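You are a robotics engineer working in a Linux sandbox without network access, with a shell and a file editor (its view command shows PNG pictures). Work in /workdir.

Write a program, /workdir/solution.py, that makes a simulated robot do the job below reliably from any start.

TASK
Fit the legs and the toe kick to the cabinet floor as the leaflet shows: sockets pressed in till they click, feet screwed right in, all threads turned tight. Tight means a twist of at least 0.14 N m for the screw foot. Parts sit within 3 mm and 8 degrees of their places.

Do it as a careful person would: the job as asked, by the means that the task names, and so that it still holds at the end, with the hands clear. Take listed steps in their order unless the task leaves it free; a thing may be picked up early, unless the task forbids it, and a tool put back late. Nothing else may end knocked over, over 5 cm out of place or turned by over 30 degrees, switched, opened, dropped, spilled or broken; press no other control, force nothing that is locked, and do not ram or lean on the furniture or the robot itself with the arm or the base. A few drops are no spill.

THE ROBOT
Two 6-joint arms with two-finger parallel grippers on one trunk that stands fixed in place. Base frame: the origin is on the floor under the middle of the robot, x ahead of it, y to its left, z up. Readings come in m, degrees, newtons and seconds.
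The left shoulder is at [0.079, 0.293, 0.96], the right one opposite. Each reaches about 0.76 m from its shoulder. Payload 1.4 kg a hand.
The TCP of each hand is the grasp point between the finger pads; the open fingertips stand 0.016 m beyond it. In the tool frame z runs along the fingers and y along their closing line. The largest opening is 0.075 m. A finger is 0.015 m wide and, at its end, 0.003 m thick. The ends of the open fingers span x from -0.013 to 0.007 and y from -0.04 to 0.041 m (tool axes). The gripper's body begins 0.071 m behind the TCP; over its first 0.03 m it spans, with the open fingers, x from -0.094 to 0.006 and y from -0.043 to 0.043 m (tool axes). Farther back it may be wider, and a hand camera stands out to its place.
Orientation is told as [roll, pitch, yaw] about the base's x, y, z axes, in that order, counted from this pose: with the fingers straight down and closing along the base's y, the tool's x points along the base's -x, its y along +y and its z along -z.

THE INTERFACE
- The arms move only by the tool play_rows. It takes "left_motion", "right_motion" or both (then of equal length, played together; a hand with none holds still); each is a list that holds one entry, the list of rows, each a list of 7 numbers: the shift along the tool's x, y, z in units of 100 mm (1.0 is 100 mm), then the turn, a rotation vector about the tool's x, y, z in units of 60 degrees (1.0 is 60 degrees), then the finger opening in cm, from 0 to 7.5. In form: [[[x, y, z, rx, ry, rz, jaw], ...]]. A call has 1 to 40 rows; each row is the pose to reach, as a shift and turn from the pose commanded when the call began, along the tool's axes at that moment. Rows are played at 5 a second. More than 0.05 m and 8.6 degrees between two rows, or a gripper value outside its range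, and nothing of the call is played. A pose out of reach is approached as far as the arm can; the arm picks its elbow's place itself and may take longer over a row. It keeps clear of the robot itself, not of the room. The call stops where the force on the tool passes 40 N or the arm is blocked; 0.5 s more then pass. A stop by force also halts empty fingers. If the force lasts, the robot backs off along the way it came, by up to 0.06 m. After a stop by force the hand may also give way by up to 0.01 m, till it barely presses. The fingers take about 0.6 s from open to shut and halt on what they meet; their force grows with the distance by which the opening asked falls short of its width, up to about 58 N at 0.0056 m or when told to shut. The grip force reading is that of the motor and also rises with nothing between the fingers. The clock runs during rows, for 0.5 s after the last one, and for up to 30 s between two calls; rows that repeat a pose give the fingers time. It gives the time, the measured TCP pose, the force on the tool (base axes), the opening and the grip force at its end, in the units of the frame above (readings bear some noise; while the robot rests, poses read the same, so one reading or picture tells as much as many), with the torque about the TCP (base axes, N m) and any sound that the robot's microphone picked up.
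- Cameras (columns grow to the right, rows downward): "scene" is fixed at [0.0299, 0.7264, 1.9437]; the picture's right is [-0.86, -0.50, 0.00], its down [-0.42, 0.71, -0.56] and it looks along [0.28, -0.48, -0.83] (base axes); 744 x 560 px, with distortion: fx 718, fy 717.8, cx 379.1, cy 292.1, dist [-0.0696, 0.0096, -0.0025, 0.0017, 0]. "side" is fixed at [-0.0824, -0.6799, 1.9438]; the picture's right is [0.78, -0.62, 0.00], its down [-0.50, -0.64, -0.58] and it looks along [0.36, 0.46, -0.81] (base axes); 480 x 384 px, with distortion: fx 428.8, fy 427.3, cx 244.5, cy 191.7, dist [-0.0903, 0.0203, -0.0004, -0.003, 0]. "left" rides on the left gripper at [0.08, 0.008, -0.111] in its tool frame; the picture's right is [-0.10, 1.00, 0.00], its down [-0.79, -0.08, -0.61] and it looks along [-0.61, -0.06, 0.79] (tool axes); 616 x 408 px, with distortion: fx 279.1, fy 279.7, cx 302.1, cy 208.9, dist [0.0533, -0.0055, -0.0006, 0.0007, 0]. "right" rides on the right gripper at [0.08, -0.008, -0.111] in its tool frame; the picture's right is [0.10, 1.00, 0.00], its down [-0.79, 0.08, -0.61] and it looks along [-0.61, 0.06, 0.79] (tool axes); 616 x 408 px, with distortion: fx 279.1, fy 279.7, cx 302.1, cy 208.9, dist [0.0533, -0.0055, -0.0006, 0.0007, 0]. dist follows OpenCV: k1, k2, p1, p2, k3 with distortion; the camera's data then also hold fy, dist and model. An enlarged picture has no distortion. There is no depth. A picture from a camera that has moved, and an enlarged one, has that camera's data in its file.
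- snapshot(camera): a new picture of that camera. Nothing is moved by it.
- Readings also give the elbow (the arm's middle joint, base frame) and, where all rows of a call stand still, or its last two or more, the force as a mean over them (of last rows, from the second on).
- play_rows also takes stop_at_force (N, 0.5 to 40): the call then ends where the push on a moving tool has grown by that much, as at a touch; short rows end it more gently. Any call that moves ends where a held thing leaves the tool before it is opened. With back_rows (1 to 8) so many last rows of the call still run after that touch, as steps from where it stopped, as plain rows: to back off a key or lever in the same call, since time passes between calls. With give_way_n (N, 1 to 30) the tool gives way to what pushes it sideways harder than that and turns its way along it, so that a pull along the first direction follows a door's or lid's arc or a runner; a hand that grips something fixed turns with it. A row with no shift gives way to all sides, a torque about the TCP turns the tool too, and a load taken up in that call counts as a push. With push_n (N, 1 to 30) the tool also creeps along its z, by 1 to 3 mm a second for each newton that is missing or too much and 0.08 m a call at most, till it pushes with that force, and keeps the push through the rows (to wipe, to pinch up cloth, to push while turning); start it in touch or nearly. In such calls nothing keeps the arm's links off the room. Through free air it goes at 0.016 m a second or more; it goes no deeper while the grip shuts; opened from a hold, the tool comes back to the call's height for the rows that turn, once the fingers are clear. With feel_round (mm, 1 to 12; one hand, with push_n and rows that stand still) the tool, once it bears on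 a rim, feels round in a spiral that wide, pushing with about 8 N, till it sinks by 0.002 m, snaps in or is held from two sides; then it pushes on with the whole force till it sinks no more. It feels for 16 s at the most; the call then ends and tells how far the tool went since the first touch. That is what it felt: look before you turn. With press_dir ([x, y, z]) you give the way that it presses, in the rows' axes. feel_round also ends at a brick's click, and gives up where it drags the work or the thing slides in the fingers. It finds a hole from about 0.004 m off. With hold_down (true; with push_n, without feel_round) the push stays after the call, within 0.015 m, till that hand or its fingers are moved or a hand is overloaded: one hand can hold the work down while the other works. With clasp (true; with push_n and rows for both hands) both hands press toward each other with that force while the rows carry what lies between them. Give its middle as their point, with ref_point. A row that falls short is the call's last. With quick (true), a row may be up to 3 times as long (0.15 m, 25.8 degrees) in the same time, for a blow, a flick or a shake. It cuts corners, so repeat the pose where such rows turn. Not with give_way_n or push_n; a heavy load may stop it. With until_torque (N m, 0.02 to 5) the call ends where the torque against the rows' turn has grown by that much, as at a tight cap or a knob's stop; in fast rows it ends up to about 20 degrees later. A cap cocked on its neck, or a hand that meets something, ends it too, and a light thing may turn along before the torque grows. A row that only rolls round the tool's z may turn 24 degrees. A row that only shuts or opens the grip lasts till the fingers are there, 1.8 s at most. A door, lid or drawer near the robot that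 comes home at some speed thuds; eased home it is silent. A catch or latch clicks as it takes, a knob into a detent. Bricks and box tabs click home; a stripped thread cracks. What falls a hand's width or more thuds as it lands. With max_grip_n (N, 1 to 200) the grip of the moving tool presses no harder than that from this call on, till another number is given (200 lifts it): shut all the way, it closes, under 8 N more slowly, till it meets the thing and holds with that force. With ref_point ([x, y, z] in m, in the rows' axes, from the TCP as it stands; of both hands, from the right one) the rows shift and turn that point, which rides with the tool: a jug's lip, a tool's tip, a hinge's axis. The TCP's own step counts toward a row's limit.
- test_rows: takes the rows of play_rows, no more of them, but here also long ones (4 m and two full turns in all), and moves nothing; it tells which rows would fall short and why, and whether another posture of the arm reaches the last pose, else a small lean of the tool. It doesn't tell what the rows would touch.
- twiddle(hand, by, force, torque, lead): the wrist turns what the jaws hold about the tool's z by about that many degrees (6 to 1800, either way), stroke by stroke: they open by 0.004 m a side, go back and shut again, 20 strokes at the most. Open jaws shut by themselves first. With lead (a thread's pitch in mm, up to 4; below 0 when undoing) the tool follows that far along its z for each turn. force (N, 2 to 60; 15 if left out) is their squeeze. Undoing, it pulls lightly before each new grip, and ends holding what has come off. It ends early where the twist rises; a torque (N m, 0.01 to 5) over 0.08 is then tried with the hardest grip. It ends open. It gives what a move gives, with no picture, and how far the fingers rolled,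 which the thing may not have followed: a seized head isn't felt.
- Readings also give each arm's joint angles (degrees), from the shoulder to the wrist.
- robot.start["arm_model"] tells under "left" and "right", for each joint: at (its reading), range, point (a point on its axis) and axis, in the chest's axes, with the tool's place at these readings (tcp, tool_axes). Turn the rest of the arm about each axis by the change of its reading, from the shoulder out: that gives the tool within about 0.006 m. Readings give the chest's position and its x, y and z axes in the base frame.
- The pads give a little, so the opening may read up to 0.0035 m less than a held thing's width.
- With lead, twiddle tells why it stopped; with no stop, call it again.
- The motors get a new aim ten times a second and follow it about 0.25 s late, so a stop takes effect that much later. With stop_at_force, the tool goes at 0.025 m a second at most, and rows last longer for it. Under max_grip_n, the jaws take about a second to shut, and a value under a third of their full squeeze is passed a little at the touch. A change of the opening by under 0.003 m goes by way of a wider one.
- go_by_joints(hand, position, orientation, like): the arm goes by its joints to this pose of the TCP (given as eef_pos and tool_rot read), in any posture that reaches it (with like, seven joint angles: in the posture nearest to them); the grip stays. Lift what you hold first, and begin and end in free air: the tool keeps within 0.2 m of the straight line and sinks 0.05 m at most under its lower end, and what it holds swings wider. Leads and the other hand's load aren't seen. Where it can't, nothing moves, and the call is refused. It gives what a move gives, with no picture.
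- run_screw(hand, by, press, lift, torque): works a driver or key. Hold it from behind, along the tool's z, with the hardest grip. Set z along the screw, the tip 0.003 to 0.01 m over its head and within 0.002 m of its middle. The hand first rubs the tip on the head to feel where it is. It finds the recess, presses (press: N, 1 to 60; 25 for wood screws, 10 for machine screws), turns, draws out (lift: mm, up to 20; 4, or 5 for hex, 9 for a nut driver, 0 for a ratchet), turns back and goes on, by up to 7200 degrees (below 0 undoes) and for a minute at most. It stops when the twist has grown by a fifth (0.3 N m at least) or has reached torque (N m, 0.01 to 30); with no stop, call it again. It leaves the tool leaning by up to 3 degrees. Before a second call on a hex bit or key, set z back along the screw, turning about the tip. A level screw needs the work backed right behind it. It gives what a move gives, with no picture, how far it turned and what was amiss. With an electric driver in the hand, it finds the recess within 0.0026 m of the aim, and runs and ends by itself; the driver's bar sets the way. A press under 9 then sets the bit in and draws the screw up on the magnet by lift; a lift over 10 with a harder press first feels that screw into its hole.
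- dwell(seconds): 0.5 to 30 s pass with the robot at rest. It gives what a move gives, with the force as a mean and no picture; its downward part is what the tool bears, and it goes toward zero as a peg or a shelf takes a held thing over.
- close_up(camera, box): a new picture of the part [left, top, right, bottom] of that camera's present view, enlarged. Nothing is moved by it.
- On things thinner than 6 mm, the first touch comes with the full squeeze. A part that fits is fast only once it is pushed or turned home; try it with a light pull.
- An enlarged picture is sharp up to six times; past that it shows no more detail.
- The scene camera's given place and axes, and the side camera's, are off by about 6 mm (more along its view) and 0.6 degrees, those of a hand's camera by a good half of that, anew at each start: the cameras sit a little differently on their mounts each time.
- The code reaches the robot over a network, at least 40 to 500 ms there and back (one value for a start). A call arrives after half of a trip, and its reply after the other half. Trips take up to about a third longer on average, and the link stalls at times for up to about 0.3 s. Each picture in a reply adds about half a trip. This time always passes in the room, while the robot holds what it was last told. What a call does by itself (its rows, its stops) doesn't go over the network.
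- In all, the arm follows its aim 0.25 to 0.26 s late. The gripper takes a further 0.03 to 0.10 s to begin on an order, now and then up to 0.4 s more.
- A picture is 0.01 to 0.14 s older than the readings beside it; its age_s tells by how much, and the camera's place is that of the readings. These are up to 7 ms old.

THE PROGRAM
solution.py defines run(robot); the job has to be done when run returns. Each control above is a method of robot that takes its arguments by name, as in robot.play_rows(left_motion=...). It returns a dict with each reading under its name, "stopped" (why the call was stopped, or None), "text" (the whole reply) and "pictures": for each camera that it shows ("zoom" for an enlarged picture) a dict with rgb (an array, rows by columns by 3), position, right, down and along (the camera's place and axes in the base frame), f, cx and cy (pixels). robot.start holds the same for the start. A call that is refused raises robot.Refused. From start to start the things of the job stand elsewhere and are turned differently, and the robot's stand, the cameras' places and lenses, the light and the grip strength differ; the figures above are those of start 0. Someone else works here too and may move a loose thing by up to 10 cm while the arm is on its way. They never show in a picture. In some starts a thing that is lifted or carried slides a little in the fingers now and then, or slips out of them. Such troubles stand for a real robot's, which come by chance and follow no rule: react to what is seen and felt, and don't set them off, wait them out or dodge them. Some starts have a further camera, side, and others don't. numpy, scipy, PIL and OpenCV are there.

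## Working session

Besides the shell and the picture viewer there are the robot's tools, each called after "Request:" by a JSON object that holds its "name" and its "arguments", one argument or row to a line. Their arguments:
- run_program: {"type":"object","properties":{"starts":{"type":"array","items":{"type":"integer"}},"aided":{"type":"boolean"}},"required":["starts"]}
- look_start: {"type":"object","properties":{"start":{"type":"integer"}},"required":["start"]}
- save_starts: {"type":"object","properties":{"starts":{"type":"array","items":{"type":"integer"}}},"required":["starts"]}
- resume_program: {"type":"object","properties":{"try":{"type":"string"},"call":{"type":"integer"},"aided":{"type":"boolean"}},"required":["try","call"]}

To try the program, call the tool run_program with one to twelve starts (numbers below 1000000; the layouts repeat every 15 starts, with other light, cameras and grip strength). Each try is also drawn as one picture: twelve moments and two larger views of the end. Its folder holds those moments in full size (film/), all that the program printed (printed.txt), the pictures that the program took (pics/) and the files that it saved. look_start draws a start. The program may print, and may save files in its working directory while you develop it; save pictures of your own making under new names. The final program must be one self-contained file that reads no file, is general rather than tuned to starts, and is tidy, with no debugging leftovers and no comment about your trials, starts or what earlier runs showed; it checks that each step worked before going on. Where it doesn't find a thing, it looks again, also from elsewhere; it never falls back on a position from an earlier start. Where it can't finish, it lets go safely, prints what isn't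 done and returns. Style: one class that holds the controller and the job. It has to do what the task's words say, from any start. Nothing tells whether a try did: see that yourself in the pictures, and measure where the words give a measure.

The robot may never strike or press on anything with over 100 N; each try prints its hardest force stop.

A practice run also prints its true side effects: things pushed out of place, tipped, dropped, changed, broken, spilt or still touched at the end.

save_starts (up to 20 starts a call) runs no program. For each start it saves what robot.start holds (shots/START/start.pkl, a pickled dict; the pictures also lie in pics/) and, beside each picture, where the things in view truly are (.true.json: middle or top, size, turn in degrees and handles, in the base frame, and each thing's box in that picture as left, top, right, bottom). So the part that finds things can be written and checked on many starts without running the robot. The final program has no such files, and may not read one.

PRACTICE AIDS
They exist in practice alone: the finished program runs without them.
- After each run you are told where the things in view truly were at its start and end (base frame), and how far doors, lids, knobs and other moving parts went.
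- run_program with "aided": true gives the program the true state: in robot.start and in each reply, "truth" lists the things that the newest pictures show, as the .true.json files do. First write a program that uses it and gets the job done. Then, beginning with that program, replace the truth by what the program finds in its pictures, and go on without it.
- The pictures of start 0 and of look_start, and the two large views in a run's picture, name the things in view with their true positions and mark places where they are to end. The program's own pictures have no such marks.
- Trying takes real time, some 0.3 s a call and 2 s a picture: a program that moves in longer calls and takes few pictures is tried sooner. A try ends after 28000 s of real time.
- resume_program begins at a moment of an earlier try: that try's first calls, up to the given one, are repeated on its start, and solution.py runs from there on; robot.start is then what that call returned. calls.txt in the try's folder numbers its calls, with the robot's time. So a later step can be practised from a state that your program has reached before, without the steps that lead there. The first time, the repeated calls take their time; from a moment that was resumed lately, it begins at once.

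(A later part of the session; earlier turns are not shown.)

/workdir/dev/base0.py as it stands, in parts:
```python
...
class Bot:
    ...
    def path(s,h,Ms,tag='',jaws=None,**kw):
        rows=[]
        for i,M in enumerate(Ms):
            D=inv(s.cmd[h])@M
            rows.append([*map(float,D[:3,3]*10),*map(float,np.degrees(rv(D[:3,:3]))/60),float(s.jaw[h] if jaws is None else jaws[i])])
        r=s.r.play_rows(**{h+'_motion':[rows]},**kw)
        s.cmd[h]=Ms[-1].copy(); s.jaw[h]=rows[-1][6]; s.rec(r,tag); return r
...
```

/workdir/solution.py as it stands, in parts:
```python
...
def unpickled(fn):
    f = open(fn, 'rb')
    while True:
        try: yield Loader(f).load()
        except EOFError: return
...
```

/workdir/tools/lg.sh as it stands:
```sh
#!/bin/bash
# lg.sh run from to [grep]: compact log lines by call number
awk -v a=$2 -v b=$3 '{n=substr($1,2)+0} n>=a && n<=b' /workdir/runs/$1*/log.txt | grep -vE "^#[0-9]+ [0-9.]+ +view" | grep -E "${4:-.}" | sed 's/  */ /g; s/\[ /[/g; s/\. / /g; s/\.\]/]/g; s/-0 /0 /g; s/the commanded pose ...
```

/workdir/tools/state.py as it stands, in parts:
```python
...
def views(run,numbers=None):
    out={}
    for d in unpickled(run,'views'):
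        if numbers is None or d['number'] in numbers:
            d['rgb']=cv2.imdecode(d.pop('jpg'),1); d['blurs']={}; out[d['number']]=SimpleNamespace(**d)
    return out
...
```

Request:
{"name": "run_program", "arguments": {
  "starts": [0,3,6,13,4,7,8,19,23],
  "aided": true
}}

```text
start 0: the program ran to its end; ended at 100 s after 60 calls; force stops 0; side effects: none; picture: runs/026_start0/film.png
truly, at the start (base frame, m): leg tube middle [0.417, 0.432, 0.785], turned -178.0 degrees; leg tube middle [0.334, 0.312, 0.785], turned 158.0 degrees; leg tube middle [0.5, 0.156, 0.775], turned 9.0 degrees; leg tube middle [0.65, 0.239, 0.785], turned -56.0 degrees; toe kick clip middle [0.569, -0.467, 0.749], turned 17.0 degrees; toe kick clip middle [0.766, -0.366, 0.749], turned -111.0 degrees; toe kick middle [0.638, -0.019, 0.796], turned -87.0 degrees; leg socket middle [0.329, -0.257, 0.758], turned -100.0 degrees; screw foot middle [0.422, -0.265, 0.767], turned -83.0 degrees; leg socket middle [0.335, 0.223, 0.758], turned -62.0 degrees; screw foot middle [0.629, -0.267, 0.761], turned -59.0 degrees; leg socket middle [0.327, -0.362, 0.758], turned -79.0 degrees; screw foot middle [0.433, -0.447, 0.761], turned -29.0 degrees; leg socket middle [0.32, 0.435, 0.758], turned 139.0 degrees; screw foot middle [0.322, -0.464, 0.761], turned 142.0 degrees; holder block middle [0.475, 0.29, 0.752], turned -90.0 degrees
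truly, at the end (base frame, m): leg tube middle [0.417, 0.432, 0.785], turned -178.0 degrees; leg tube middle [0.334, 0.312, 0.785], turned 158.0 degrees; leg tube middle [0.5, 0.156, 0.775], turned 9.0 degrees; leg tube middle [0.65, 0.239, 0.785], turned -56.0 degrees; toe kick clip middle [0.569, -0.467, 0.749], turned 17.0 degrees; toe kick clip middle [0.766, -0.366, 0.749], turned -111.0 degrees; toe kick middle [0.638, -0.019, 0.796], turned -87.0 degrees; leg socket middle [0.329, -0.257, 0.758], turned -100.0 degrees; screw foot middle [0.422, -0.265, 0.767], turned -83.0 degrees; leg socket middle [0.335, 0.223, 0.758], turned -62.0 degrees; screw foot middle [0.629, -0.267, 0.761], turned -59.0 degrees; leg socket middle [0.327, -0.362, 0.758], turned -79.0 degrees; screw foot middle [0.433, -0.447, 0.761], turned -29.0 degrees; leg socket middle [0.32, 0.435, 0.758], turned 139.0 degrees; screw foot middle [0.322, -0.464, 0.761], turned 142.0 degrees; blue lead middle [0.358, 0.58, 0.743]
no nip 1
no nip 1
no nip 1

start 3: the program ran to its end; ended at 252 s after 137 calls; force stops 0; side effects: none; picture: runs/026_start3/film.png
truly, at the start (base frame, m): leg tube middle [0.688, 0.192, 0.757], turned -117.0 degrees; leg tube middle [0.663, 0.142, 0.785], turned 146.0 degrees; leg tube middle [0.516, 0.421, 0.785], turned -70.0 degrees; leg tube middle [0.565, 0.246, 0.757], turned 120.0 degrees; toe kick clip middle [0.583, -0.291, 0.749], turned -165.0 degrees; toe kick clip middle [0.615, -0.394, 0.749], turned 148.0 degrees; toe kick middle [0.579, -0.02, 0.796], turned -90.0 degrees; leg socket middle [0.304, -0.248, 0.758], turned 86.0 degrees; screw foot middle [0.398, -0.264, 0.767], turned -85.0 degrees; leg socket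 middle [0.255, 0.25, 0.758], turned 41.0 degrees; screw foot middle [0.246, -0.452, 0.761], turned 72.0 degrees; leg socket middle [0.3, -0.329, 0.758], turned -124.0 degrees; screw foot middle [0.488, -0.256, 0.767], turned -85.0 degrees; leg socket middle [0.389, 0.412, 0.758], turned 126.0 degrees; screw foot middle [0.467, -0.454, 0.761], turned 0.0 degrees; holder block middle [0.433, 0.262, 0.752], turned -87.0 degrees
truly, at the end (base frame, m): leg tube middle [0.688, 0.192, 0.757], turned -117.0 degrees; leg tube middle [0.663, 0.142, 0.785], turned 146.0 degrees; leg tube middle [0.516, 0.421, 0.785], turned -70.0 degrees; leg tube middle [0.559, 0.272, 0.757], turned 150.0 degrees; toe kick clip middle [0.583, -0.291, 0.749], turned -165.0 degrees; toe kick clip middle [0.615, -0.394, 0.749], turned 148.0 degrees; toe kick middle [0.579, -0.02, 0.796], turned -90.0 degrees; leg socket middle [0.304, -0.248, 0.758], turned 86.0 degrees; screw foot middle [0.398, -0.264, 0.767], turned -85.0 degrees; leg socket middle [0.255, 0.25, 0.758], turned 41.0 degrees; screw foot middle [0.246, -0.452, 0.761], turned 72.0 degrees; leg socket middle [0.3, -0.329, 0.758], turned -124.0 degrees; screw foot middle [0.488, -0.256, 0.767], turned -85.0 degrees; leg socket middle [0.389, 0.412, 0.758], turned 126.0 degrees; screw foot middle [0.467, -0.454, 0.761], turned 0.0 degrees; blue lead middle [0.309, 0.58, 0.743]
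NIP left tube skew 40 pitch 35 cost 75 from [175. 271.  17.] 31 want [167. 341.  17.] 71 got [165. 341.  14.] 71 lean 92 found 17
NIP left tube skew -40 pitch 45 cost 71 from [165. 341.  14.] 71 want [167. 380.  14.] 31 got [178. 384.  19.] 30 lean 87 found 17
NIP left tube skew 30 pitch 40 cost 41 from [178. 384.  19.] 30 want [174. 306.  19.] 60 got [166. 299.  17.] 62 lean 90 found 17

start 6: the program ran to its end; ended at 241 s after 139 calls; force stops 0; side effects: none; picture: runs/026_start6/film.png
truly, at the start (base frame, m): leg tube middle [0.339, 0.527, 0.785], turned 160.0 degrees; leg tube middle [0.664, 0.224, 0.785], turned -120.0 degrees; leg tube middle [0.547, 0.482, 0.757], turned 156.0 degrees; leg tube middle [0.467, 0.283, 0.791], turned -99.0 degrees; toe kick clip middle [0.559, -0.203, 0.749], turned 76.0 degrees; toe kick clip middle [0.684, -0.349, 0.749], turned 109.0 degrees; toe kick middle [0.579, 0.03, 0.796], turned -90.0 degrees; leg socket middle [0.263, -0.319, 0.758], turned -127.0 degrees; screw foot middle [0.658, -0.189, 0.761], turned 137.0 degrees; leg socket middle [0.269, 0.282, 0.758], turned -178.0 degrees; screw foot middle [0.573, -0.305, 0.761], turned 22.0 degrees; leg socket middle [0.26, -0.404, 0.758], turned -168.0 degrees; screw foot middle [0.657, 0.007, 0.761], turned -50.0 degrees; leg socket middle [0.268, 0.432, 0.758], turned -80.0 degrees; screw foot middle [0.485, -0.423, 0.761], turned 87.0 degrees; holder block middle [0.425, -0.28, 0.752], turned -90.0 degrees
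truly, at the end (base frame, m): leg tube middle [0.339, 0.527, 0.785], turned 160.0 degrees; leg tube middle [0.664, 0.224, 0.785], turned -120.0 degrees; leg tube middle [0.384, 0.484, 0.757], turned -172.0 degrees; leg tube middle [0.467, 0.283, 0.791], turned -99.0 degrees; toe kick clip middle [0.559, -0.203, 0.749], turned 76.0 degrees; toe kick clip middle [0.684, -0.349, 0.749], turned 109.0 degrees; toe kick middle [0.579, 0.03, 0.796], turned -90.0 degrees; leg socket middle [0.263, -0.319, 0.758], turned -127.0 degrees; screw foot middle [0.658, -0.189, 0.761], turned 137.0 degrees; leg socket middle [0.269, 0.282, 0.758], turned -178.0 degrees; screw foot middle [0.573, -0.305, 0.761], turned 22.0 degrees; leg socket middle [0.26, -0.404, 0.758], turned -168.0 degrees; screw foot middle [0.657, 0.007, 0.761], turned -50.0 degrees; leg socket middle [0.268, 0.432, 0.758], turned -80.0 degrees; screw foot middle [0.485, -0.423, 0.761], turned 87.0 degrees; blue lead middle [0.309, 0.63, 0.743]
NIP left tube skew -40 pitch 40 cost 63 from [151. 466.  13.] 65 want [ 92. 452.  13.] 25 got [ 98. 455.  16.] 39 lean 90 found 17
NIP left tube skew 40 pitch 45 cost 42 from [ 98. 455.  16.] 39 want [ 16. 474.  16.] 79 got [ 19. 478.  17.] 68 lean 90 found 17
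NIP left tube skew 30 pitch 40 cost 45 from [ 19. 478.  17.] 68 want [-13. 463.  17.] 98 got [-15. 464.  17.] 98 lean 90 found 17

start 13: the program ran to its end; ended at 231 s after 102 calls; force stops 0; side effects: none; picture: runs/026_start13/film.png
truly, at the start (base frame, m): leg tube middle [0.514, 0.388, 0.785], turned -121.0 degrees; leg tube middle [0.554, 0.221, 0.785], turned 66.0 degrees; leg tube middle [0.661, 0.299, 0.785], turned -172.0 degrees; leg tube middle [0.424, 0.152, 0.775], turned -180.0 degrees; toe kick clip middle [0.653, -0.074, 0.749], turned 74.0 degrees; toe kick clip middle [0.649, -0.239, 0.749], turned 84.0 degrees; toe kick middle [0.579, -0.02, 0.796], turned -90.0 degrees; leg socket middle [0.289, -0.277, 0.758], turned 150.0 degrees; screw foot middle [0.388, -0.475, 0.761], turned -20.0 degrees; leg socket middle [0.247, 0.235, 0.758], turned -74.0 degrees; screw foot middle [0.312, -0.473, 0.761], turned 2.0 degrees; leg socket middle [0.287, -0.383, 0.758], turned 16.0 degrees; screw foot middle [0.654, 0.026, 0.761], turned -88.0 degrees; leg socket middle [0.367, 0.441, 0.758], turned 23.0 degrees; screw foot middle [0.653, -0.345, 0.761], turned 26.0 degrees; holder block middle [0.393, 0.295, 0.752], turned -90.0 degrees
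truly, at the end (base frame, m): leg tube middle [0.514, 0.388, 0.785], turned -121.0 degrees; leg tube middle [0.554, 0.221, 0.785], turned 66.0 degrees; leg tube middle [0.661, 0.299, 0.785], turned -172.0 degrees; leg tube middle [0.44, 0.171, 0.771], turned 144.0 degrees; toe kick clip middle [0.653, -0.074, 0.749], turned 74.0 degrees; toe kick clip middle [0.649, -0.239, 0.749], turned 84.0 degrees; toe kick middle [0.579, -0.02, 0.796], turned -90.0 degrees; leg socket middle [0.289, -0.277, 0.758], turned 150.0 degrees; screw foot middle [0.388, -0.475, 0.761], turned -20.0 degrees; leg socket middle [0.247, 0.235, 0.758], turned -74.0 degrees; screw foot middle [0.312, -0.473, 0.761], turned 2.0 degrees; leg socket middle [0.287, -0.383, 0.758], turned 16.0 degrees; screw foot middle [0.654, 0.026, 0.761], turned -88.0 degrees; leg socket middle [0.367, 0.441, 0.758], turned 23.0 degrees; screw foot middle [0.653, -0.345, 0.761], turned 26.0 degrees; blue lead middle [0.309, 0.58, 0.743]
NIP right tube skew -40 pitch 50 cost 31 from [ 26. 162.  36.] -88 want [  1. 100.  36.] -128 got [147. -21.  18.] 90 lean 90 found 17
no nip 1
no nip 1

start 4: the program ran to its end; ended at 105 s after 63 calls; force stops 0; side effects: none; picture: runs/026_start4/film.png
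truly, at the start (base frame, m): leg tube middle [0.441, 0.36, 0.785], turned 9.0 degrees; leg tube middle [0.716, 0.162, 0.785], turned 109.0 degrees; leg tube middle [0.447, 0.419, 0.785], turned -121.0 degrees; leg tube middle [0.528, 0.142, 0.785], turned 176.0 degrees; toe kick clip middle [0.747, -0.292, 0.749], turned -91.0 degrees; toe kick clip middle [0.529, -0.516, 0.749], turned 88.0 degrees; toe kick middle [0.679, -0.07, 0.796], turned -90.0 degrees; leg socket middle [0.362, -0.318, 0.758], turned 90.0 degrees; screw foot middle [0.413, -0.398, 0.76], turned -91.0 degrees; leg socket middle [0.357, 0.168, 0.758], turned -116.0 degrees; screw foot middle [0.686, -0.377, 0.761], turned -28.0 degrees; leg socket middle [0.404, -0.513, 0.758], turned 151.0 degrees; screw foot middle [0.622, -0.526, 0.761], turned -90.0 degrees; leg socket middle [0.356, 0.267, 0.758], turned -176.0 degrees; screw foot middle [0.352, -0.401, 0.761], turned -168.0 degrees; holder block middle [0.525, 0.24, 0.752], turned -90.0 degrees
truly, at the end (base frame, m): leg tube middle [0.441, 0.36, 0.785], turned 9.0 degrees; leg tube middle [0.716, 0.162, 0.785], turned 109.0 degrees; leg tube middle [0.447, 0.419, 0.785], turned -121.0 degrees; leg tube middle [0.528, 0.142, 0.785], turned 176.0 degrees; toe kick clip middle [0.747, -0.292, 0.749], turned -91.0 degrees; toe kick clip middle [0.529, -0.516, 0.749], turned 88.0 degrees; toe kick middle [0.679, -0.07, 0.796], turned -90.0 degrees; leg socket middle [0.362, -0.318, 0.758], turned 90.0 degrees; screw foot middle [0.413, -0.398, 0.76], turned -91.0 degrees; leg socket middle [0.357, 0.168, 0.758], turned -116.0 degrees; screw foot middle [0.686, -0.377, 0.761], turned -28.0 degrees; leg socket middle [0.404, -0.513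, 0.758], turned 151.0 degrees; screw foot middle [0.622, -0.526, 0.761], turned -90.0 degrees; leg socket middle [0.356, 0.267, 0.758], turned -176.0 degrees; screw foot middle [0.352, -0.401, 0.761], turned -168.0 degrees; blue lead middle [0.409, 0.53, 0.743]
no nip 1
no nip 1
no nip 1

start 7: the program ran to its end; ended at 237 s after 102 calls; force stops 0; side effects: none; picture: runs/026_start7/film.png
truly, at the start (base frame, m): leg tube middle [0.685, -0.07, 0.785], turned 36.0 degrees; leg tube middle [0.672, -0.255, 0.785], turned 32.0 degrees; leg tube middle [0.797, -0.215, 0.785], turned 32.0 degrees; leg tube middle [0.502, -0.583, 0.785], turned -59.0 degrees; toe kick clip middle [0.221, -0.837, 0.749], turned 150.0 degrees; toe kick clip middle [0.387, -0.816, 0.749], turned -46.0 degrees; toe kick middle [0.468, -0.487, 0.796], turned -136.0 degrees; leg socket middle [0.061, -0.481, 0.758], turned -138.0 degrees; screw foot middle [0.138, -0.541, 0.767], turned -135.0 degrees; leg socket middle [0.42, -0.11, 0.758], turned -81.0 degrees; screw foot middle [0.209, -0.689, 0.759], turned 85.0 degrees; leg socket middle [-0.007, -0.556, 0.758], turned 106.0 degrees; screw foot middle [0.387, -0.666, 0.761], turned 21.0 degrees; leg socket middle [0.494, -0.034, 0.758], turned -34.0 degrees; screw foot middle [0.281, -0.64, 0.761], turned -21.0 degrees; holder block middle [0.138, -0.605, 0.752], turned -135.0 degrees
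truly, at the end (base frame, m): leg tube middle [0.685, -0.07, 0.785], turned 36.0 degrees; leg tube middle [0.672, -0.255, 0.785], turned 32.0 degrees; leg tube middle [0.797, -0.215, 0.785], turned 32.0 degrees; leg tube middle [0.502, -0.583, 0.785], turned -59.0 degrees; toe kick clip middle [0.221, -0.837, 0.749], turned 150.0 degrees; toe kick clip middle [0.387, -0.816, 0.749], turned -46.0 degrees; toe kick middle [0.468, -0.487, 0.796], turned -136.0 degrees; leg socket middle [0.061, -0.481, 0.758], turned -138.0 degrees; screw foot middle [0.137, -0.54, 0.767], turned -135.0 degrees; leg socket middle [0.42, -0.11, 0.758], turned -81.0 degrees; screw foot middle [0.211, -0.673, 0.766], turned 53.0 degrees; leg socket middle [-0.007, -0.556, 0.758], turned 106.0 degrees; screw foot middle [0.387, -0.666, 0.761], turned 21.0 degrees; leg socket middle [0.494, -0.034, 0.758], turned -34.0 degrees; screw foot middle [0.281, -0.64, 0.761], turned -21.0 degrees; holder block middle [0.137, -0.603, 0.752], turned -135.0 degrees
no nip 1
NIP right foot skew 50 pitch 25 cost 81 from [ 146. -316.   24.] 14 want [ 145. -283.   24.] 64 got [ 138. -312.   27.] -5 lean 88 found 17
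no nip 1

start 8: the program ran to its end; ended at 258 s after 122 calls; force stops 0; side effects: none; picture: runs/026_start8/film.png
truly, at the start (base frame, m): leg tube middle [0.485, 0.517, 0.785], turned -68.0 degrees; leg tube middle [0.304, 0.512, 0.785], turned 38.0 degrees; leg tube middle [0.666, 0.34, 0.785], turned 170.0 degrees; leg tube middle [0.421, 0.533, 0.785], turned 103.0 degrees; toe kick clip middle [0.709, -0.015, 0.749], turned 179.0 degrees; toe kick clip middle [0.702, -0.199, 0.749], turned -177.0 degrees; toe kick middle [0.631, 0.078, 0.796], turned -94.0 degrees; leg socket middle [0.313, -0.192, 0.758], turned 38.0 degrees; screw foot middle [0.572, -0.353, 0.761], turned 37.0 degrees; leg socket middle [0.32, 0.331, 0.758], turned -113.0 degrees; screw foot middle [0.435, -0.25, 0.767], turned -95.0 degrees; leg socket middle [0.314, -0.299, 0.758], turned -171.0 degrees; screw foot middle [0.588, -0.228, 0.759], turned -125.0 degrees; leg socket middle [0.312, 0.427, 0.758], turned -82.0 degrees; screw foot middle [0.434, -0.357, 0.761], turned 178.0 degrees; holder block middle [0.475, 0.39, 0.752], turned -90.0 degrees
truly, at the end (base frame, m): leg tube middle [0.485, 0.517, 0.785], turned -68.0 degrees; leg tube middle [0.304, 0.512, 0.785], turned 38.0 degrees; leg tube middle [0.666, 0.34, 0.785], turned 170.0 degrees; leg tube middle [0.421, 0.533, 0.785], turned 103.0 degrees; toe kick clip middle [0.709, -0.015, 0.749], turned 179.0 degrees; toe kick clip middle [0.702, -0.199, 0.749], turned -177.0 degrees; toe kick middle [0.631, 0.078, 0.796], turned -94.0 degrees; leg socket middle [0.313, -0.192, 0.758], turned 38.0 degrees; screw foot middle [0.572, -0.353, 0.761], turned 37.0 degrees; leg socket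 middle [0.32, 0.331, 0.758], turned -113.0 degrees; screw foot middle [0.435, -0.25, 0.767], turned -95.0 degrees; leg socket middle [0.314, -0.299, 0.758], turned -171.0 degrees; screw foot middle [0.582, -0.276, 0.759], turned -124.0 degrees; leg socket middle [0.312, 0.427, 0.758], turned -82.0 degrees; screw foot middle [0.434, -0.357, 0.761], turned 178.0 degrees
NIP right foot skew -40 pitch 45 cost 62 from [ 154. -310.   24.] -7 want [ 151. -358.   24.] -47 got [ 146. -354.   28.] -11 lean 59 found 17
no nip 1
no nip 1

start 19: the program ran to its end; ended at 156 s after 76 calls; force stops 0; side effects: none; picture: runs/026_start19/film.png
truly, at the start (base frame, m): leg tube middle [0.441, 0.36, 0.785], turned 9.0 degrees; leg tube middle [0.716, 0.162, 0.785], turned 109.0 degrees; leg tube middle [0.447, 0.419, 0.785], turned -121.0 degrees; leg tube middle [0.528, 0.142, 0.785], turned 176.0 degrees; toe kick clip middle [0.747, -0.292, 0.749], turned -91.0 degrees; toe kick clip middle [0.529, -0.516, 0.749], turned 88.0 degrees; toe kick middle [0.679, -0.07, 0.796], turned -90.0 degrees; leg socket middle [0.362, -0.318, 0.758], turned 90.0 degrees; screw foot middle [0.413, -0.398, 0.76], turned -91.0 degrees; leg socket middle [0.357, 0.168, 0.758], turned -116.0 degrees; screw foot middle [0.686, -0.377, 0.761], turned -28.0 degrees; leg socket middle [0.404, -0.513, 0.758], turned 151.0 degrees; screw foot middle [0.622, -0.526, 0.761], turned -90.0 degrees; leg socket middle [0.356, 0.267, 0.758], turned -176.0 degrees; screw foot middle [0.352, -0.401, 0.761], turned -168.0 degrees; holder block middle [0.525, 0.24, 0.752], turned -90.0 degrees
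truly, at the end (base frame, m): leg tube middle [0.441, 0.36, 0.785], turned 9.0 degrees; leg tube middle [0.716, 0.162, 0.785], turned 109.0 degrees; leg tube middle [0.447, 0.419, 0.785], turned -121.0 degrees; leg tube middle [0.528, 0.142, 0.785], turned 176.0 degrees; toe kick clip middle [0.747, -0.292, 0.749], turned -91.0 degrees; toe kick clip middle [0.529, -0.516, 0.749], turned 88.0 degrees; toe kick middle [0.679, -0.07, 0.796], turned -90.0 degrees; leg socket middle [0.362, -0.318, 0.758], turned 90.0 degrees; screw foot middle [0.413, -0.398, 0.76], turned -91.0 degrees; leg socket middle [0.357, 0.168, 0.758], turned -116.0 degrees; screw foot middle [0.686, -0.377, 0.761], turned -28.0 degrees; leg socket middle [0.404, -0.513, 0.758], turned 151.0 degrees; screw foot middle [0.622, -0.526, 0.761], turned -90.0 degrees; leg socket middle [0.356, 0.267, 0.758], turned -176.0 degrees; screw foot middle [0.352, -0.401, 0.761], turned -168.0 degrees; blue lead middle [0.409, 0.53, 0.743]
no nip 1
no nip 1
no nip 1

start 23: the program ran to its end; ended at 323 s after 132 calls; force stops 0; side effects: none; picture: runs/026_start23/film.png
truly, at the start (base frame, m): leg tube middle [0.485, 0.517, 0.785], turned -68.0 degrees; leg tube middle [0.304, 0.512, 0.785], turned 38.0 degrees; leg tube middle [0.666, 0.34, 0.785], turned 170.0 degrees; leg tube middle [0.421, 0.533, 0.785], turned 103.0 degrees; toe kick clip middle [0.709, -0.015, 0.749], turned 179.0 degrees; toe kick clip middle [0.702, -0.199, 0.749], turned -177.0 degrees; toe kick middle [0.631, 0.078, 0.796], turned -94.0 degrees; leg socket middle [0.313, -0.192, 0.758], turned 38.0 degrees; screw foot middle [0.572, -0.353, 0.761], turned 37.0 degrees; leg socket middle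 [0.32, 0.331, 0.758], turned -113.0 degrees; screw foot middle [0.435, -0.25, 0.767], turned -95.0 degrees; leg socket middle [0.314, -0.299, 0.758], turned -171.0 degrees; screw foot middle [0.588, -0.228, 0.759], turned -125.0 degrees; leg socket middle [0.312, 0.427, 0.758], turned -82.0 degrees; screw foot middle [0.434, -0.357, 0.761], turned 178.0 degrees; holder block middle [0.483, -0.209, 0.752], turned -95.0 degrees
truly, at the end (base frame, m): leg tube middle [0.485, 0.517, 0.785], turned -68.0 degrees; leg tube middle [0.304, 0.512, 0.785], turned 38.0 degrees; leg tube middle [0.666, 0.34, 0.785], turned 170.0 degrees; leg tube middle [0.421, 0.533, 0.785], turned 103.0 degrees; toe kick clip middle [0.709, -0.015, 0.749], turned 179.0 degrees; toe kick clip middle [0.702, -0.199, 0.749], turned -177.0 degrees; toe kick middle [0.631, 0.078, 0.796], turned -94.0 degrees; leg socket middle [0.313, -0.192, 0.758], turned 38.0 degrees; screw foot middle [0.568, -0.361, 0.761], turned 60.0 degrees; leg socket middle [0.32, 0.331, 0.758], turned -113.0 degrees; screw foot middle [0.427, -0.249, 0.767], turned -97.0 degrees; leg socket middle [0.314, -0.299, 0.758], turned -171.0 degrees; screw foot middle [0.572, -0.277, 0.765], turned -131.0 degrees; leg socket middle [0.312, 0.427, 0.758], turned -82.0 degrees; screw foot middle [0.434, -0.357, 0.761], turned 178.0 degrees; blue lead middle [0.359, 0.68, 0.743]
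NIP right foot skew -30 pitch 40 cost 53 from [ 150. -309.   25.] -8 want [ 147. -343.   25.] -38 got [ 145. -344.   26.] -7 lean 59 found 17
NIP right foot skew -50 pitch 30 cost 75 from [ 145. -344.   26.] -7 want [ 140. -376.   26.] -57 got [ 125. -434.   32.] -36 lean 0 found 17
no nip 0
```

```bash
cd /workdir && grep -a SURVEY runs/026_start23/log.txt | sed -E "s/\('(socket|tube|clip|holder|toe kick)'[^)]*\),? ?//g" | cut -c1-300; grep -a SURVEY runs/026_start7/log.txt | sed -E "s/\('(socket|tube|clip|holder|toe kick)'[^)]*\),? ?//g" | cut -c1-300;  grep -a SURVEY runs/026_start13/log.txt | sed -E "s/\('(socket|foot|clip|toe kick)'[^)]*\),? ?//g" | cut -c1-300; W=200 tools/lg.sh 026_start13 60 85 | head -40; ls runs/026_start23/film; cat src/d_parts.py
```

```text
#59 91.4 SURVEY [('foot', -13, -438, 33, 0), ('foot', -13, -331, 38, 0), ('foot', 125, -434, 32, 0), ('foot', 150, -309, 25, 62)] fitted [] leaflet [299.5  28.6   0.2  -0.1  -0.   -0.5]
#86 163.2 SURVEY [('foot', -13, -438, 33, 0), ('foot', -13, -331, 38, 0), ('foot', 125, -434, 32, 0), ('foot', 145, -344, 26, 59)] fitted [] leaflet [299.5  28.6   0.2  -0.1  -0.   -0.5]
#131 315.4 SURVEY [('foot', -13, -438, 33, 0), ('foot', -13, -331, 38, 0), ('foot', 125, -434, 32, 0), ('foot', -29, -303, 61, 0)] fitted [] leaflet [299.5  28.6   0.2  -0.1  -0.   -0.5]
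#60 85.5 SURVEY [('foot', -20, -263, 35, 0), ('foot', 245, -174, 29, 1), ('foot', 152, -232, 30, 0), ('foot', 146, -316, 24, 62)] fitted [] leaflet [305.  -13.5   0.1  -0.1  -0.1  -0.7]
#101 228.7 SURVEY [('foot', -20, -263, 35, 0), ('foot', 245, -174, 29, 1), ('foot', 152, -232, 30, 0), ('foot', 138, -312, 27, 88)] fitted [] leaflet [305.  -13.5   0.1  -0.1  -0.1  -0.7]
#59 75.8 SURVEY [('holder', -5, 314, 12, 0), ('holder', 26, -309, 11, 0), ('tube', 263, 321, 54, 0), ('tube', 155, 241, 55, 0), ('tube', 116, 408, 54, 0), ('tube', 26, 162, 36, 88)] fitted [] leaflet [306.4  20.4   0.   -0.1  -0.1  -1.3]
#101 223.4 SURVEY [('holder', -5, 314, 12, 0), ('holder', 26, -309, 11, 0), ('tube', 263, 321, 54, 0), ('tube', 155, 241, 55, 0), ('tube', 116, 408, 54, 0), ('tube', 147, -21, 18, 90)] fitted [] leaflet [306.4  20.4   0.   -0.1  -0.1  -1.3]
#60 117.9 r travel<draw_nearer 24 tcp [23.2 132.5 68.8] off [1.3 0.6 4.5 0.2 -0.3 -0.4] F [0.1 -1 0.7] T [-0.01 0.05 -0.03] gap 75.0 0.1
#61 117.9 fit6 refit<look_closely TUBE v[36] moved [-0.1 0.3 1.1 0.8 9.2 -0.4] at [24.6 217.4 34.8 45.9 94.6 -95.1] score 0.83 n 105
#62 120.7 r move<draw_nearer 6 tcp [21.7 131.4 39.6] off [0.1 -0.7 0.2 -0.3 -0.1 -0.1] F [-0.7 -0.5 1.2] T [-0.03 0.04 -0.04] gap 75.0 0.0
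#63 121.9 r move<draw_nearer 2 tcp [22.6 132.7 38.9] off [0.9 0.6 -0.6 0.2 -0.2 0 ] F [0.3 0.7 1.9] T [-0.04 0 0.01] gap 75.0 0.1
#64 122.9 r settle<draw_nearer 1 tcp [22.5 132.4 38.9] off [0.9 0.3 -0.5 0.1 -0.2 -0.1] F [1 1.3 -0.1] T [-0.04 0.02 0.02] gap 75.0 0.1
#65 123.9 r settle<draw_nearer 1 tcp [20.1 132.3 38.4] off [-1.5 0.2 -1 -0.1 0.1 0 ] F [4.3 4.5 -1.9] T [-0.09 0.03 0.1 ] gap 75.0 0.0
#66 129.4 r set_gap<draw_nearer 1 tcp [19 130.9 36.4] off [-2.6 -1.2 -3 -0.5 0.5 0.3] F [-0.4 -0.3 0.3] T [0.01 -0.01 0.02] gap 0.0 0.0
#67 131.0 r move<draw_nearer 4 tcp [15.5 125.6 34.4] off [-2.1 -0.8 -5 -0.5 0.6 0.2] F [1.3 1.7 -0.6] T [-0.01 -0.04 0 ] gap 0.0 0.0
#68 132.8 r move<draw_nearer 5 tcp [7.3 113.4 35.8] off [-2.1 -1.6 -3.7 -0.5 0.7 0.2] F [1.7 1.9 -1.3] T [-0.07 -0.01 0 ] gap 0.0 0.1
#69 135.0 r move<draw_nearer 6 tcp [-4.8 97.3 36.8] off [-1.8 -0.7 -2.7 -0.3 0.5 0 ] F [2.1 0.7 -1.5] T [-0.04 -0.02 -0.02] gap 0.0 0.0
#70 137.2 r move<draw_nearer 7 tcp [-20.4 76.2 38.7] off [-1.1 0.9 -0.7 -0.3 0.1 -0.1] F [0 0.4 -1.4] T [-0.01 0.03 0.01] gap 0.0 0.1
#71 138.6 r set_gap<draw_nearer 1 tcp [-20.4 76.1 39.1] off [-0.8 0.4 0 0 -0.1 -0.1] F [-0.1 0 -1.3] T [0 -0.06 0 ] gap 75.0 0.0
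#72 139.8 r move<draw_nearer 2 tcp [-19.9 75.2 39.7] off [-0.6 -0.1 0.2 0.1 -0.1 -0.2] F [0.5 0.6 -0.1] T [0.02 0.03 -0.04] gap 75.0 0.0
#73 141.9 r move<draw_nearer 6 tcp [-21.1 74.2 82.6] off [-1.8 -1.1 -1.8 0.2 -0.1 -0.2] F [0.7 -0.4 -2.7] T [0.03 -0.07 0.06] gap 75.0 0.0
#74 142.9 l renew_order<survey 0 tcp [-229 498.5 250 ] off [0.2 1 -0.7 0.1 -0.1 -0.1] F [0.4 -1.4 0.8] T [0.03 0.01 -0.02] gap 75.0 0.1
#75 148.1 r travel<park 22 tcp [-242.1 -464.4 251.1] off [0.6 0.6 0.5 0.6 -0.1 0 ] F [0.5 -1.1 1.4] T [0.01 0.01 -0.03] gap 75.0 0.1
#76 149.1 r renew_order<survey 0 tcp [-242.5 -464 249.5] off [0.2 1 -1.1 0.7 0 0 ] F [0.3 2.5 -0.9] T [0.05 0.04 -0.03] gap 75.0 0.1
#85 186.7 l travel<look_over 15 tcp [94.7 168.4 250.3] off [0.8 0.4 0.3 0 -0.1 0.2] F [-3.8 1.3 -3.2] T [-0.02 -0.04 -0.02] gap 75.0 0.1
00_0s.png
01_15s.png
02_33s.png
03_53s.png
04_67s.png
05_87s.png
06_128s.png
07_153s.png
08_185s.png
09_222s.png
10_278s.png
11_323s.png


def finger_shape():
    """One finger in the tool's axes, with its pad in the plane y = 0."""
    rings = [(16, -10, 4, 3), (-5, -16, 6, 8), (-35, -35, 7, 20), (-55, -50, 8, 29), (-71, -100, 8, 29)]
    corners = [np.array([(x, y, z) for x in (near, far) for y in (0, thick)]) * MM for z, near, far, thick in rings]
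    return SimpleNamespace(solids=[convex(np.vstack(pair)) for pair in zip(corners, corners[1:])])


FINGER = finger_shape()
PALM = prism(box((-94, 7), (-45, 45)), -101, -62, spacing=200)


def gripper_screens(tcp, gap):
    return [(PALM, tcp), (FINGER, tcp @ shift(y=gap / 2)), (FINGER, tcp @ shift(y=-gap / 2) @ np.diag([1.0, -1.0, 1.0, 1.0]))]


# Each part's origin is the middle of its lowest face as it is fitted; the clip's tab points along -x.
SOCKET = joined(prism(square(53.2), 10, 13.5), prism(square(39.5), 13.5, 37), prism(square(19.8), 14, 37, solid=False),
                *(prism(disc(7, 12) + peg / MM, 0, 10) for peg in PEGS))
BARREL, SPIGOT = prism(disc(34), 20, 91), prism(square(17.6), 0, 20, spacing=1.5)
TUBE = joined(BARREL, prism(disc(26.8), 20, 91, solid=False), SPIGOT)
FOOT = joined(prism(disc(54.2), 26.5, 41.3), prism(disc(23.8, 24), 0, 26.5),
              prism(disc(45.3), 41, 42, solid=False), prism(disc(40.8), 41, 42, solid=False))
CLIP = joined(prism(disc(42.5), 0, 18), prism(disc(35.4), 0, 18, solid=False), prism(box((-34.3, -20.5), (-4, 4)), 0, 18),
              prism(np.array([(-10.7, 0), (10.7, 0), (10.7, 12), (6, 18), (-6, 18), (-10.7, 12)]), -37.1, -34.3,
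                    spin(2, np.pi / 2) @ spin(0, np.pi / 2)))
TAB_POINTS = np.array([*itertools.product((-33, -30, -27, -24), (0,), (4, 9, 14)),
                       *itertools.product((-35.7,), (-7, -4, 4, 7), (3, 7, 11))]) * MM  # inside the clip's neck and tab
ORANGE = 1.5  # a clip shows more than this much red to its green, the bench less
# The toe kick's origin is the middle of its back's lower edge; its channels face +x.
KICK = joined(prism(box((-16, 0), (-180, 180)), 0, 100, spacing=6),
              *(prism(box((0, depth), sorted((y + side * inner, y + side * outer))), low, high, spacing=5)
                for y in (-120, 120) for side in (-1, 1)
                for depth, inner, outer, low, high in ((7, 5.8, 15.2, 11.5, 58), (0.6, 15.2, 25.6, 15, 54.5))))
STAND_TOP = 6 * MM
STAND_SHAPE = joined(prism(box((-38, 22), (-92, 92)), -6, 0, spacing=20),
                     *(prism(box((-28, 12), (y - 14, y + 14)), 0, 20, spacing=20) for y in (-70, 70)))
POCKETS = np.array([(x, y, 6 * MM) for x in (-45 * MM, 45 * MM) for y in (-45 * MM, 45 * MM)])
HOLDER = joined(prism(square(160), 0, 24, spacing=6), *(prism(disc(27, 16) + pocket[:2] / MM, 6, 24, solid=False) for pocket in POCKETS))
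LEG_HOLES = joined(*(prism(disc(8, 12) + peg / MM, 17, 18, solid=False) for peg in PEGS))
FLOOR = joined(prism(box(np.divide(FLOOR_X, MM), np.divide(FLOOR_Y, MM)), 0, FLOOR_TOP / MM, spacing=8))
LEAFLET = joined(prism(box((0, 0.5), (-210, 210)), 4, 301, spin(1, 30 * DEG), spacing=12),
                 prism(box((2, 200), (-210, 210)), 0, 1, spacing=12))
LEAFLET_ROOM = joined(prism(np.array([(0, 0), (200, 0), (152, 263)]), -213, 213, spin(0, np.pi / 2), spacing=600))
# The bench, with the room that is left to the equipment beside the job.
BENCH = joined(prism(square(3000), -50, 0, spacing=3000), prism(box((80, 600), (500, 1000)), 0, 55, spacing=3000))


def make_kind(name, shape, count, colour, turns, tilts, middle, **lengths):
    """A kind of thing: how many there are, under how many turns it looks alike (0 if round), the tilts (degrees) at
    which it can rest and the height of its middle. The fingers take it at the height grip, where it has its width.
    It first meets its leg at the height entry, sinks by dip at least where it finds the opening, and goes down to seat."""
    return SimpleNamespace(name=name, shape=shape, count=count, colour=colour, turns=turns, tilts=tilts, middle=middle * MM,
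                           large=bool(np.ptp(shape.corners[:, 1]) > 0.1), **{key: value * MM for key, value in lengths.items()})


KINDS = {kind.name: kind for kind in (
    make_kind("floor", FLOOR, 1, None, 1, (0,), 9),
    make_kind("leaflet", LEAFLET, 1, None, 1, (0,), 0),
    make_kind("holder", HOLDER, 2, None, 4, (0,), 12),
    make_kind("toe kick", KICK, 1, "grey", 1, (0,), 50, width=16, grip=83),
    make_kind("socket", SOCKET, 4, "grey", 4, (0, 106, 180), 22, width=39.5, grip=29, entry=18, seat=9, dip=1.3),
    make_kind("tube", TUBE, 4, "grey", 4, (0, 90, 180), 55, width=34, grip=67, entry=46, seat=24.5, dip=2),
    make_kind("clip", CLIP, 2, "orange", 1, (0,), 9, width=42.5, grip=14, entry=115.5, seat=46, dip=2),
    make_kind("foot", FOOT, 4, "grey", 0, (0, 60, 90, 180), 32, width=54.2, grip=35, entry=115.5, seat=111, dip=2.3))}
LEG_PARTS = ("socket", "tube", "clip", "foot")
LARGE_THINGS = ("holder", "toe kick")
THREAD_PITCH = 5 * MM
FOOT_HOME = 96 * MM
OVER_FOOT = 140 * MM  # a hand that would hold a foot this high is clear of one on its tube
CLIP_SLACK = 3 * DEG  # how far a clip's tab may point aside
TIGHT = 0.42  # N m, well over the twist that counts as tight
KICK_WEIGHT = 4.0  # N
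CLICK_FORCE = 20.0  # N
DRAG_FORCE = 18.0  # N, well over what it takes to slide the floor
KICK_GAP = 55 * MM
KICK_LIFT = 40 * MM  # this high, the channels are over the tabs and the lower edge still meets them
KICK_HOME = shift(-112.5 * MM, 0, FLOOR_TOP)
KICK_READY = shift(-134 * MM, 0, FLOOR_TOP)  # where the toe kick is stood before it is hung
```

```bash
cd /workdir && export OMP_NUM_THREADS=1 && grep -a -E "view|look_over" runs/026_start23/log.txt | tail -42 | cut -c1-90 | awk '{printf "%s | ", $0} END {print ""}' | sed 's/  */ /g' | cut -c1-2200; cat > /tmp/v.py <<'E'
import sys; sys.path.insert(0,'/workdir')
from solution import *
run=sys.argv[1]; want=list(map(int,sys.argv[2].split(',')))
ims=[cv2.resize(cv2.imdecode(v['jpg'],1),(616,408)) for v in unpickled(f'/workdir/runs/{run}/views.pkl') if v['number'] in want]
while len(ims)%2: ims.append(ims[0]*0)
cv2.imwrite('/tmp/a.png',np.vstack([np.hstack(ims[i:i+2]) for i in range(0,len(ims),2)]))
E
```

```text
#58 91.4 view34 scene | #59 91.4 view35 side | #61 134.7 view36 right | #62 134.7 view37 right | #77 163.2 view38 scene | #78 163.2 view39 side | #79 163.2 view40 scene | #80 163.2 view41 side | #81 163.2 view42 scene | #82 163.2 view43 side | #83 163.2 view44 scene | #84 163.2 view45 side | #85 163.2 view46 scene | #86 163.2 view47 side | #88 191.3 view48 right | #89 191.3 view49 right | #104 223.0 view50 scene | #105 223.0 view51 side | #106 223.0 view52 scene | #107 223.0 view53 side | #108 223.0 view54 scene | #109 223.0 view55 side | #110 223.0 view56 scene | #111 223.0 view57 side | #112 259.7 r travel<look_over 12 tcp [ -84.3 -323.2 251.4] off [ 1. -1.7 1.4 0. - | #113 259.7 view58 right | #115 269.8 l travel<look_over 17 tcp [ 82. 143.2 251.3] off [ 0.2 5.1 1.3 -0. -0. | #116 269.8 view59 left | #117 277.6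 l travel<look_over 7 tcp [ 29.8 327.2 248.7] off [-1. 0.2 -1.3 -0.1 0.3 | #118 277.6 view60 left | #119 281.9 l travel<look_over 6 tcp [-137.1 332.3 248. ] off [-0. -0. -2. -0.1 -0 | #120 281.9 view61 left | #121 287.2 l travel<look_over 9 tcp [-68.8 49.4 249.6] off [ 2. 3.6 -0.4 -0.3 -0.3 | #122 287.2 view62 left | #123 296.2 l travel<look_over 6 tcp [ 63.3 -2.8 252.9] off [-1.9 -2.8 2.9 0. 0.1 | #124 296.2 view63 left | #126 311.0 r travel<look_over 12 tcp [ 60.2 -375.7 250.3] off [-1.3 -3.6 0.3 -0.2 - | #127 311.0 view64 right | #128 315.4 r travel<look_over 7 tcp [-138.1 -361.8 249.5] off [-0.2 -0. -0.5 0.1 0 | #129 315.4 view65 right | #130 315.4 view66 scene | #131 315.4 view67 side | 
```

```bash
cd /workdir && export OMP_NUM_THREADS=1 && python3 /tmp/v.py 026_start23 56,57,58,64 && grep -n "LOOKOUTS" src/*.py | head -3 && cat src/e_search.py
```

```text
src/e_search.py:7:LOOKOUTS = ((0.25, 0.1), (0.2, 0.36), (-0.08, 0.35), (0.0, 0.0), (0.25, -0.1), (0.2, -0.36), (-0.08, -0.35))
src/k_survey.py:142:        for hint, place in [*((hint, middle_of(hint)[:2]) for hint in lost + hints), *((None, place) for place in LOOKOUTS)]:


# ---------------------------------------------------------------------------------------------------- search

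BENCH_AREA = (-0.2, 0.39, -0.53, 0.58)
TILE = np.array(list(itertools.product((-0.23, 0.38), (-0.24, 0.24), (0.03,))))  # a third of the bench
LOOKOUTS = ((0.25, 0.1), (0.2, 0.36), (-0.08, 0.35), (0.0, 0.0), (0.25, -0.1), (0.2, -0.36), (-0.08, -0.35))
FOUND, HINT, LIKELY, SURE, CERTAIN = 0.45, 0.55, 0.6, 0.7, 0.76  # scores of fits


def resting(kind, tilt):
    """The pose of a thing that rests at this tilt (degrees) on the plane z = 0, with its middle over the origin."""
    pose = spin(1, tilt * DEG) @ shift(z=-kind.middle)
    return shift(z=-carry(pose, kind.shape.corners)[:, 2].min()) @ pose


def middle_of(thing):
    return carry(thing.pose, [(0, 0, thing.kind.middle)])[0]


def ground_height(places, grounds):
    """Height of the bench, or of the floor or holder that lies at these places."""
    heights = np.zeros(len(places))
    for shape, pose in grounds:
        local, low, high = carry(inverse(pose), places)[:, :2], shape.corners.min(0), shape.corners.max(0)
        heights[((local > low[:2]) & (local < high[:2])).all(1)] = high[2]
    return heights


def come_to_rest(kind, pose, grounds, eye):
    """Where a part that seems from an eye to lie at a pose would lie, if the edge of the floor or a holder is under it."""
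    middle, across = carry(pose, [kind.middle * UP])[0], np.cross(pose[:3, 2], UP)
    if np.linalg.norm(across) < 0.3 or not np.ptp(ground_height(carry(pose, kind.shape.corners), grounds)):
        return pose
    turns = Rotation.from_rotvec(np.outer(np.arange(-24, 25, 3) * DEG, unit(across))).as_matrix() @ pose[:3, :3]
    points = (kind.shape.edges[:, :3] - kind.middle * UP) @ turns.swapaxes(1, 2)
    for _ in range(3):
        heights = (ground_height((middle + points).reshape(-1, 3), grounds).reshape(len(turns), -1) - points[..., 2]).max(1)
        middle = middle + (eye - middle) * (heights.min() - middle[2]) / (eye[2] - middle[2])
    return rigid(turns[heights.argmin()], middle) @ shift(z=-kind.middle)


def resting_spread(pose, sideways, height, turn, roll, tilt=0.4 * DEG):
    """How far a resting thing may be from a guess, as the root of a covariance in its own axes."""
    root = np.zeros((6, 6))
    root[:3, :3] = pose[:3, :3].T * (sideways, sideways, height)
    if abs(pose[2, 2]) > 0.95:
        root[3:, 3:] = np.diag([tilt, tilt, max(turn, roll)])
    else:
        root[3:, 3:] = np.c_[pose[2, :3] * turn, unit(np.cross(pose[2, :3], UP)) * 3 * DEG, UP * max(roll, DEG)]
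    return root


def held_spread(load, scale):
    """How far a thing in the hand may be from a guess: it slides and pivots between the pads, and a tube may be turned."""
    hand = inverse(load.grip)
    axes = hand[:3, :3]
    root = np.block([[axes, np.cross(hand[:3, 3], axes.T).T], [0 * axes, axes]])
    across = 0.7 if load.kind.large else scale
    root = root * np.r_[np.array([2.2 * scale, across, 2.2 * scale]) * MM, np.array([across, 2.5 * scale, across]) * DEG]
    return np.linalg.cholesky(root @ root.T + np.diag([0, 0, 0, 0, 0, (8 * DEG * scale * (load.kind.name == "tube")) ** 2]))


def coarse_view(view, place, scale):
    """A view shrunk to about scale pixels a metre at a place, with its colours and edges of eight directions marked."""
    share = min(1.0, scale * np.linalg.norm(place - view.pose[:3, 3]) / view.focal[0])
    rgb = cv2.resize(view.rgb, None, fx=share, fy=share, interpolation=cv2.INTER_AREA)
    small = SimpleNamespace(**{**vars(view), "rgb": rgb, "focal": view.focal * share, "blurs": {},
                               "centre": (view.centre + 0.5) * share - 0.5, "size": np.array(rgb.shape[1::-1])})
    slopes = [cv2.Sobel(smoothed(small, 0), cv2.CV_32F, *order, scale=0.25) for order in ((1, 0), (0, 1))]
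    change = [np.linalg.norm(slopes[0] * float(np.cos(angle)) + slopes[1] * float(np.sin(angle)), axis=2)
              for angle in np.arange(8) * np.pi / 8]
    small.edges = np.stack([cv2.dilate((change[n] / (change[n] + 1.2 * change[n - 4] + 0.06)) ** 2, np.ones((3, 3), np.uint8))
                            for n in range(8)])
    red, green, blue = np.moveaxis(cv2.blur(rgb, (3, 3)) + np.float32(6), 2, 0)
    white = max(np.percentile(green, 97), 170)
    small.colours = {"grey": (red < 1.35 * blue) & (green < 0.8 * white), "orange": red > ORANGE * green, None: red > 0}
    return small


@lru_cache(4000)
def outline(name, direction):
    """Some edge points and tangents of a kind of thing as seen from a direction, and points on its face."""
    kind = KINDS[name]
    eye, points = np.array(direction, float), kind.shape.edges[:, :3]
    first, second = (kind.shape.edges[:, n:n + 3] @ eye > 0 for n in (6, 9))
    rows = np.nonzero(np.where(kind.shape.edges[:, 12] > 0, first | second, first != second))[0]
    rows = rows[~hidden(points[rows] + unit(eye) * 0.5 * MM, eye, kind.shape.solids)]
    rows = rows[np.linspace(0, len(rows) - 1, min(len(rows), 80)).astype(int)]
    return points[rows], kind.shape.edges[rows, 3:6], 0.85 * points[rows[::6]] + (0, 0, 0.15 * kind.middle)


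def rough_matches(small, kind, pose, places):
    """How well a thing, turned as in pose, would match the edges and colours of a coarse view at each place."""
    near = rigid(place=places.mean(0)) @ pose
    points, tangents, face = outline(kind.name, tuple(np.rint(4 * unit(carry(inverse(near), [small.pose[:3, 3]])[0]))))
    along = project(small, carry(near, points + MM * tangents)) - project(small, carry(near, points))
    bins = np.rint(np.arctan2(along[:, 0], -along[:, 1]) / (np.pi / 8)).astype(int) % 8
    pixels = project(small, carry(pose, np.vstack([points, face])) + places[:, None])
    columns, rows = np.moveaxis(np.clip(np.rint(pixels), 0, small.size - 1).astype(int), -1, 0)
    edges = small.edges[bins, rows[:, :len(points)], columns[:, :len(points)]]
    colour = small.colours[kind.colour][rows[:, len(points):], columns[:, len(points):]].mean(1)
    return np.where(in_picture(small, pixels[:, :len(points)]), edges, 0.2).mean(1) * np.minimum(0.5 + colour, 1)


def search_places(small, kind, area, grounds, step):
    """Places in an area at which a coarse view shows the kind's colour, in groups of near ones."""
    places = np.mgrid[area[0]:area[1]:step, area[2]:area[3]:step, 0:1].reshape(3, -1).T
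    places[:, 2] = ground_height(places, grounds)
    places = np.vstack([places, *(carry(pose, POCKETS) for shape, pose in grounds if shape is HOLDER)])
    pixels = project(small, places + UP * kind.middle)
    keep = in_picture(small, pixels) & (places[:, :2] > area[::2]).all(1) & (places[:, :2] < area[1::2]).all(1)
    colour = ndimage.uniform_filter(small.colours[kind.colour].astype(np.float32), 25)
    places = places[keep][colour[tuple(pixels[keep, ::-1].astype(int).T)] > (0.2 if kind.colour == "orange" else 0.55)]
    for screen, pose in small.screens:
        places = places[~hidden(places + UP * kind.middle, small.pose[:3, 3], screen.solids, pose)]
    cells = np.floor((places[:, :2] - area[::2]) / (18 * step)) @ (1, 100)
    return [places[cells == cell] for cell in np.unique(cells)]


def shows_enough(fit, kind, share=1.0):
    return fit.count > 0.11 * share * min(len(kind.shape.edges), 600)


def search_view(view, kind, tilts, area, grounds, known, count):
    """The best fits of a kind of thing, resting at one of these tilts, in an area of a view; not on known things."""
    step = 7 * MM if kind.large else 3.5 * MM
    centre = on_plane(view.pose, np.array([UP]), 0.0)[0]
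    small = coarse_view(view, np.r_[np.clip(centre[:2], area[::2], area[1::2]), 0], 2.2 / step)
    rough = []
    for places in search_places(small, kind, area, grounds, step):
        places = places[~overlaps(kind, places + UP * kind.middle, known)]
        for tilt in tilts if len(places) else ():
            span = 360 if tilt % 180 else 360 / kind.turns if kind.turns else 1
            yaws = np.arange(-30, 31, 3) if kind.large and kind.turns == 1 else np.arange(0, span, 6 if kind.large else 15)
            for yaw in yaws:
                pose = spin(2, yaw * DEG) @ resting(kind, tilt)
                marks = rough_matches(small, kind, pose, places)
                rough += [(marks[n], places[n], pose) for n in np.argsort(-marks)[:6] if marks[n] > 0.32]
    rough.sort(key=lambda entry: -entry[0])
    screens, tried, fits = [(thing.kind.shape, thing.pose) for thing in known], [], []
    for _, place, pose in rough[:1500]:
        rivals = [other for other_place, other in tried if np.linalg.norm((other_place - place) * (1, 1, 9)) < 7 * step]
        if len(rivals) < 2 and all(np.abs(other[:3, 2] - pose[:3, 2]).max() > 0.5 for other in rivals):
            tried.append((place, pose))
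            pose = come_to_rest(kind, rigid(place=place) @ pose, grounds, view.pose[:3, 3])
            spread = resting_spread(pose, step * 0.7, 2 * MM, (2 if kind.large else 6) * DEG, 20 * DEG * (kind.name == "tube"))
            fit = fit_shape([view], kind.shape, pose, spread, screens, 2)
            if fit and shows_enough(fit, kind):
                fit.kind, corners = kind, carry(fit.pose, kind.shape.corners)
                fits += [fit] * int(pose[2, 2] > 0.9 or (corners[:, 2] - ground_height(corners, grounds)).min() > -8 * MM)
        if len(tried) >= count:
            break
    return sorted(fits, key=lambda fit: -fit.merit)


def search_views(views, kind, area, screens=()):
    """The best fit of a large, level thing in an area of the bench, by all views together; or None."""
    spread = resting_spread(np.eye(4), 3 * MM, 0.3 * MM, 0.7 * DEG, 0, 0.1 * DEG)
    fits = [fit_shape(views, kind.shape, level(*fit.pose[:2, 3], 0, heading(fit.pose)), spread, screens)
            for view in views for fit in search_view(view, kind, (0,), area, [], [], 4)]
    return best_of(fits)


def overlaps(kind, middles, things):
    """Which middles of a kind of thing lie too near one of these things for both to be there."""
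    if kind.name == "holder":
        return np.array([any(thing.kind is kind and np.linalg.norm(middle_of(thing) - middle) < 0.15 for thing in things)
                         for middle in middles], bool)
    return distances(middles, [(thing.kind.shape, thing.pose) for thing in things if thing.kind.name != "holder"]) < 12 * MM


def distances(points, bodies, reach=30 * MM):
    """How far each point is from the nearest of some bodies (pairs of a shape and its pose), up to reach."""
    flat = points.reshape(-1, 3)
    nearest = np.full(len(flat), reach)
    if len(flat):
        low, high = flat.min(0), flat.max(0)
        for shape, pose in bodies:
            corners = carry(pose, shape.corners)
            start, end = corners.min(0) - reach, corners.max(0) + reach
            if (start > high).any() or (end < low).any():
                continue
            near = np.nonzero(flat[:, 2] < end[2])[0]
            near = near[((flat[near] > start) & (flat[near] < end)).all(1)]
            local = carry(inverse(pose), flat[near])
            for solid in shape.solids:
                nearest[near] = np.minimum(nearest[near], (local @ solid.planes[:, :3].T + solid.planes[:, 3]).max(1, initial=-1))
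    return nearest.reshape(points.shape[:-1])
```

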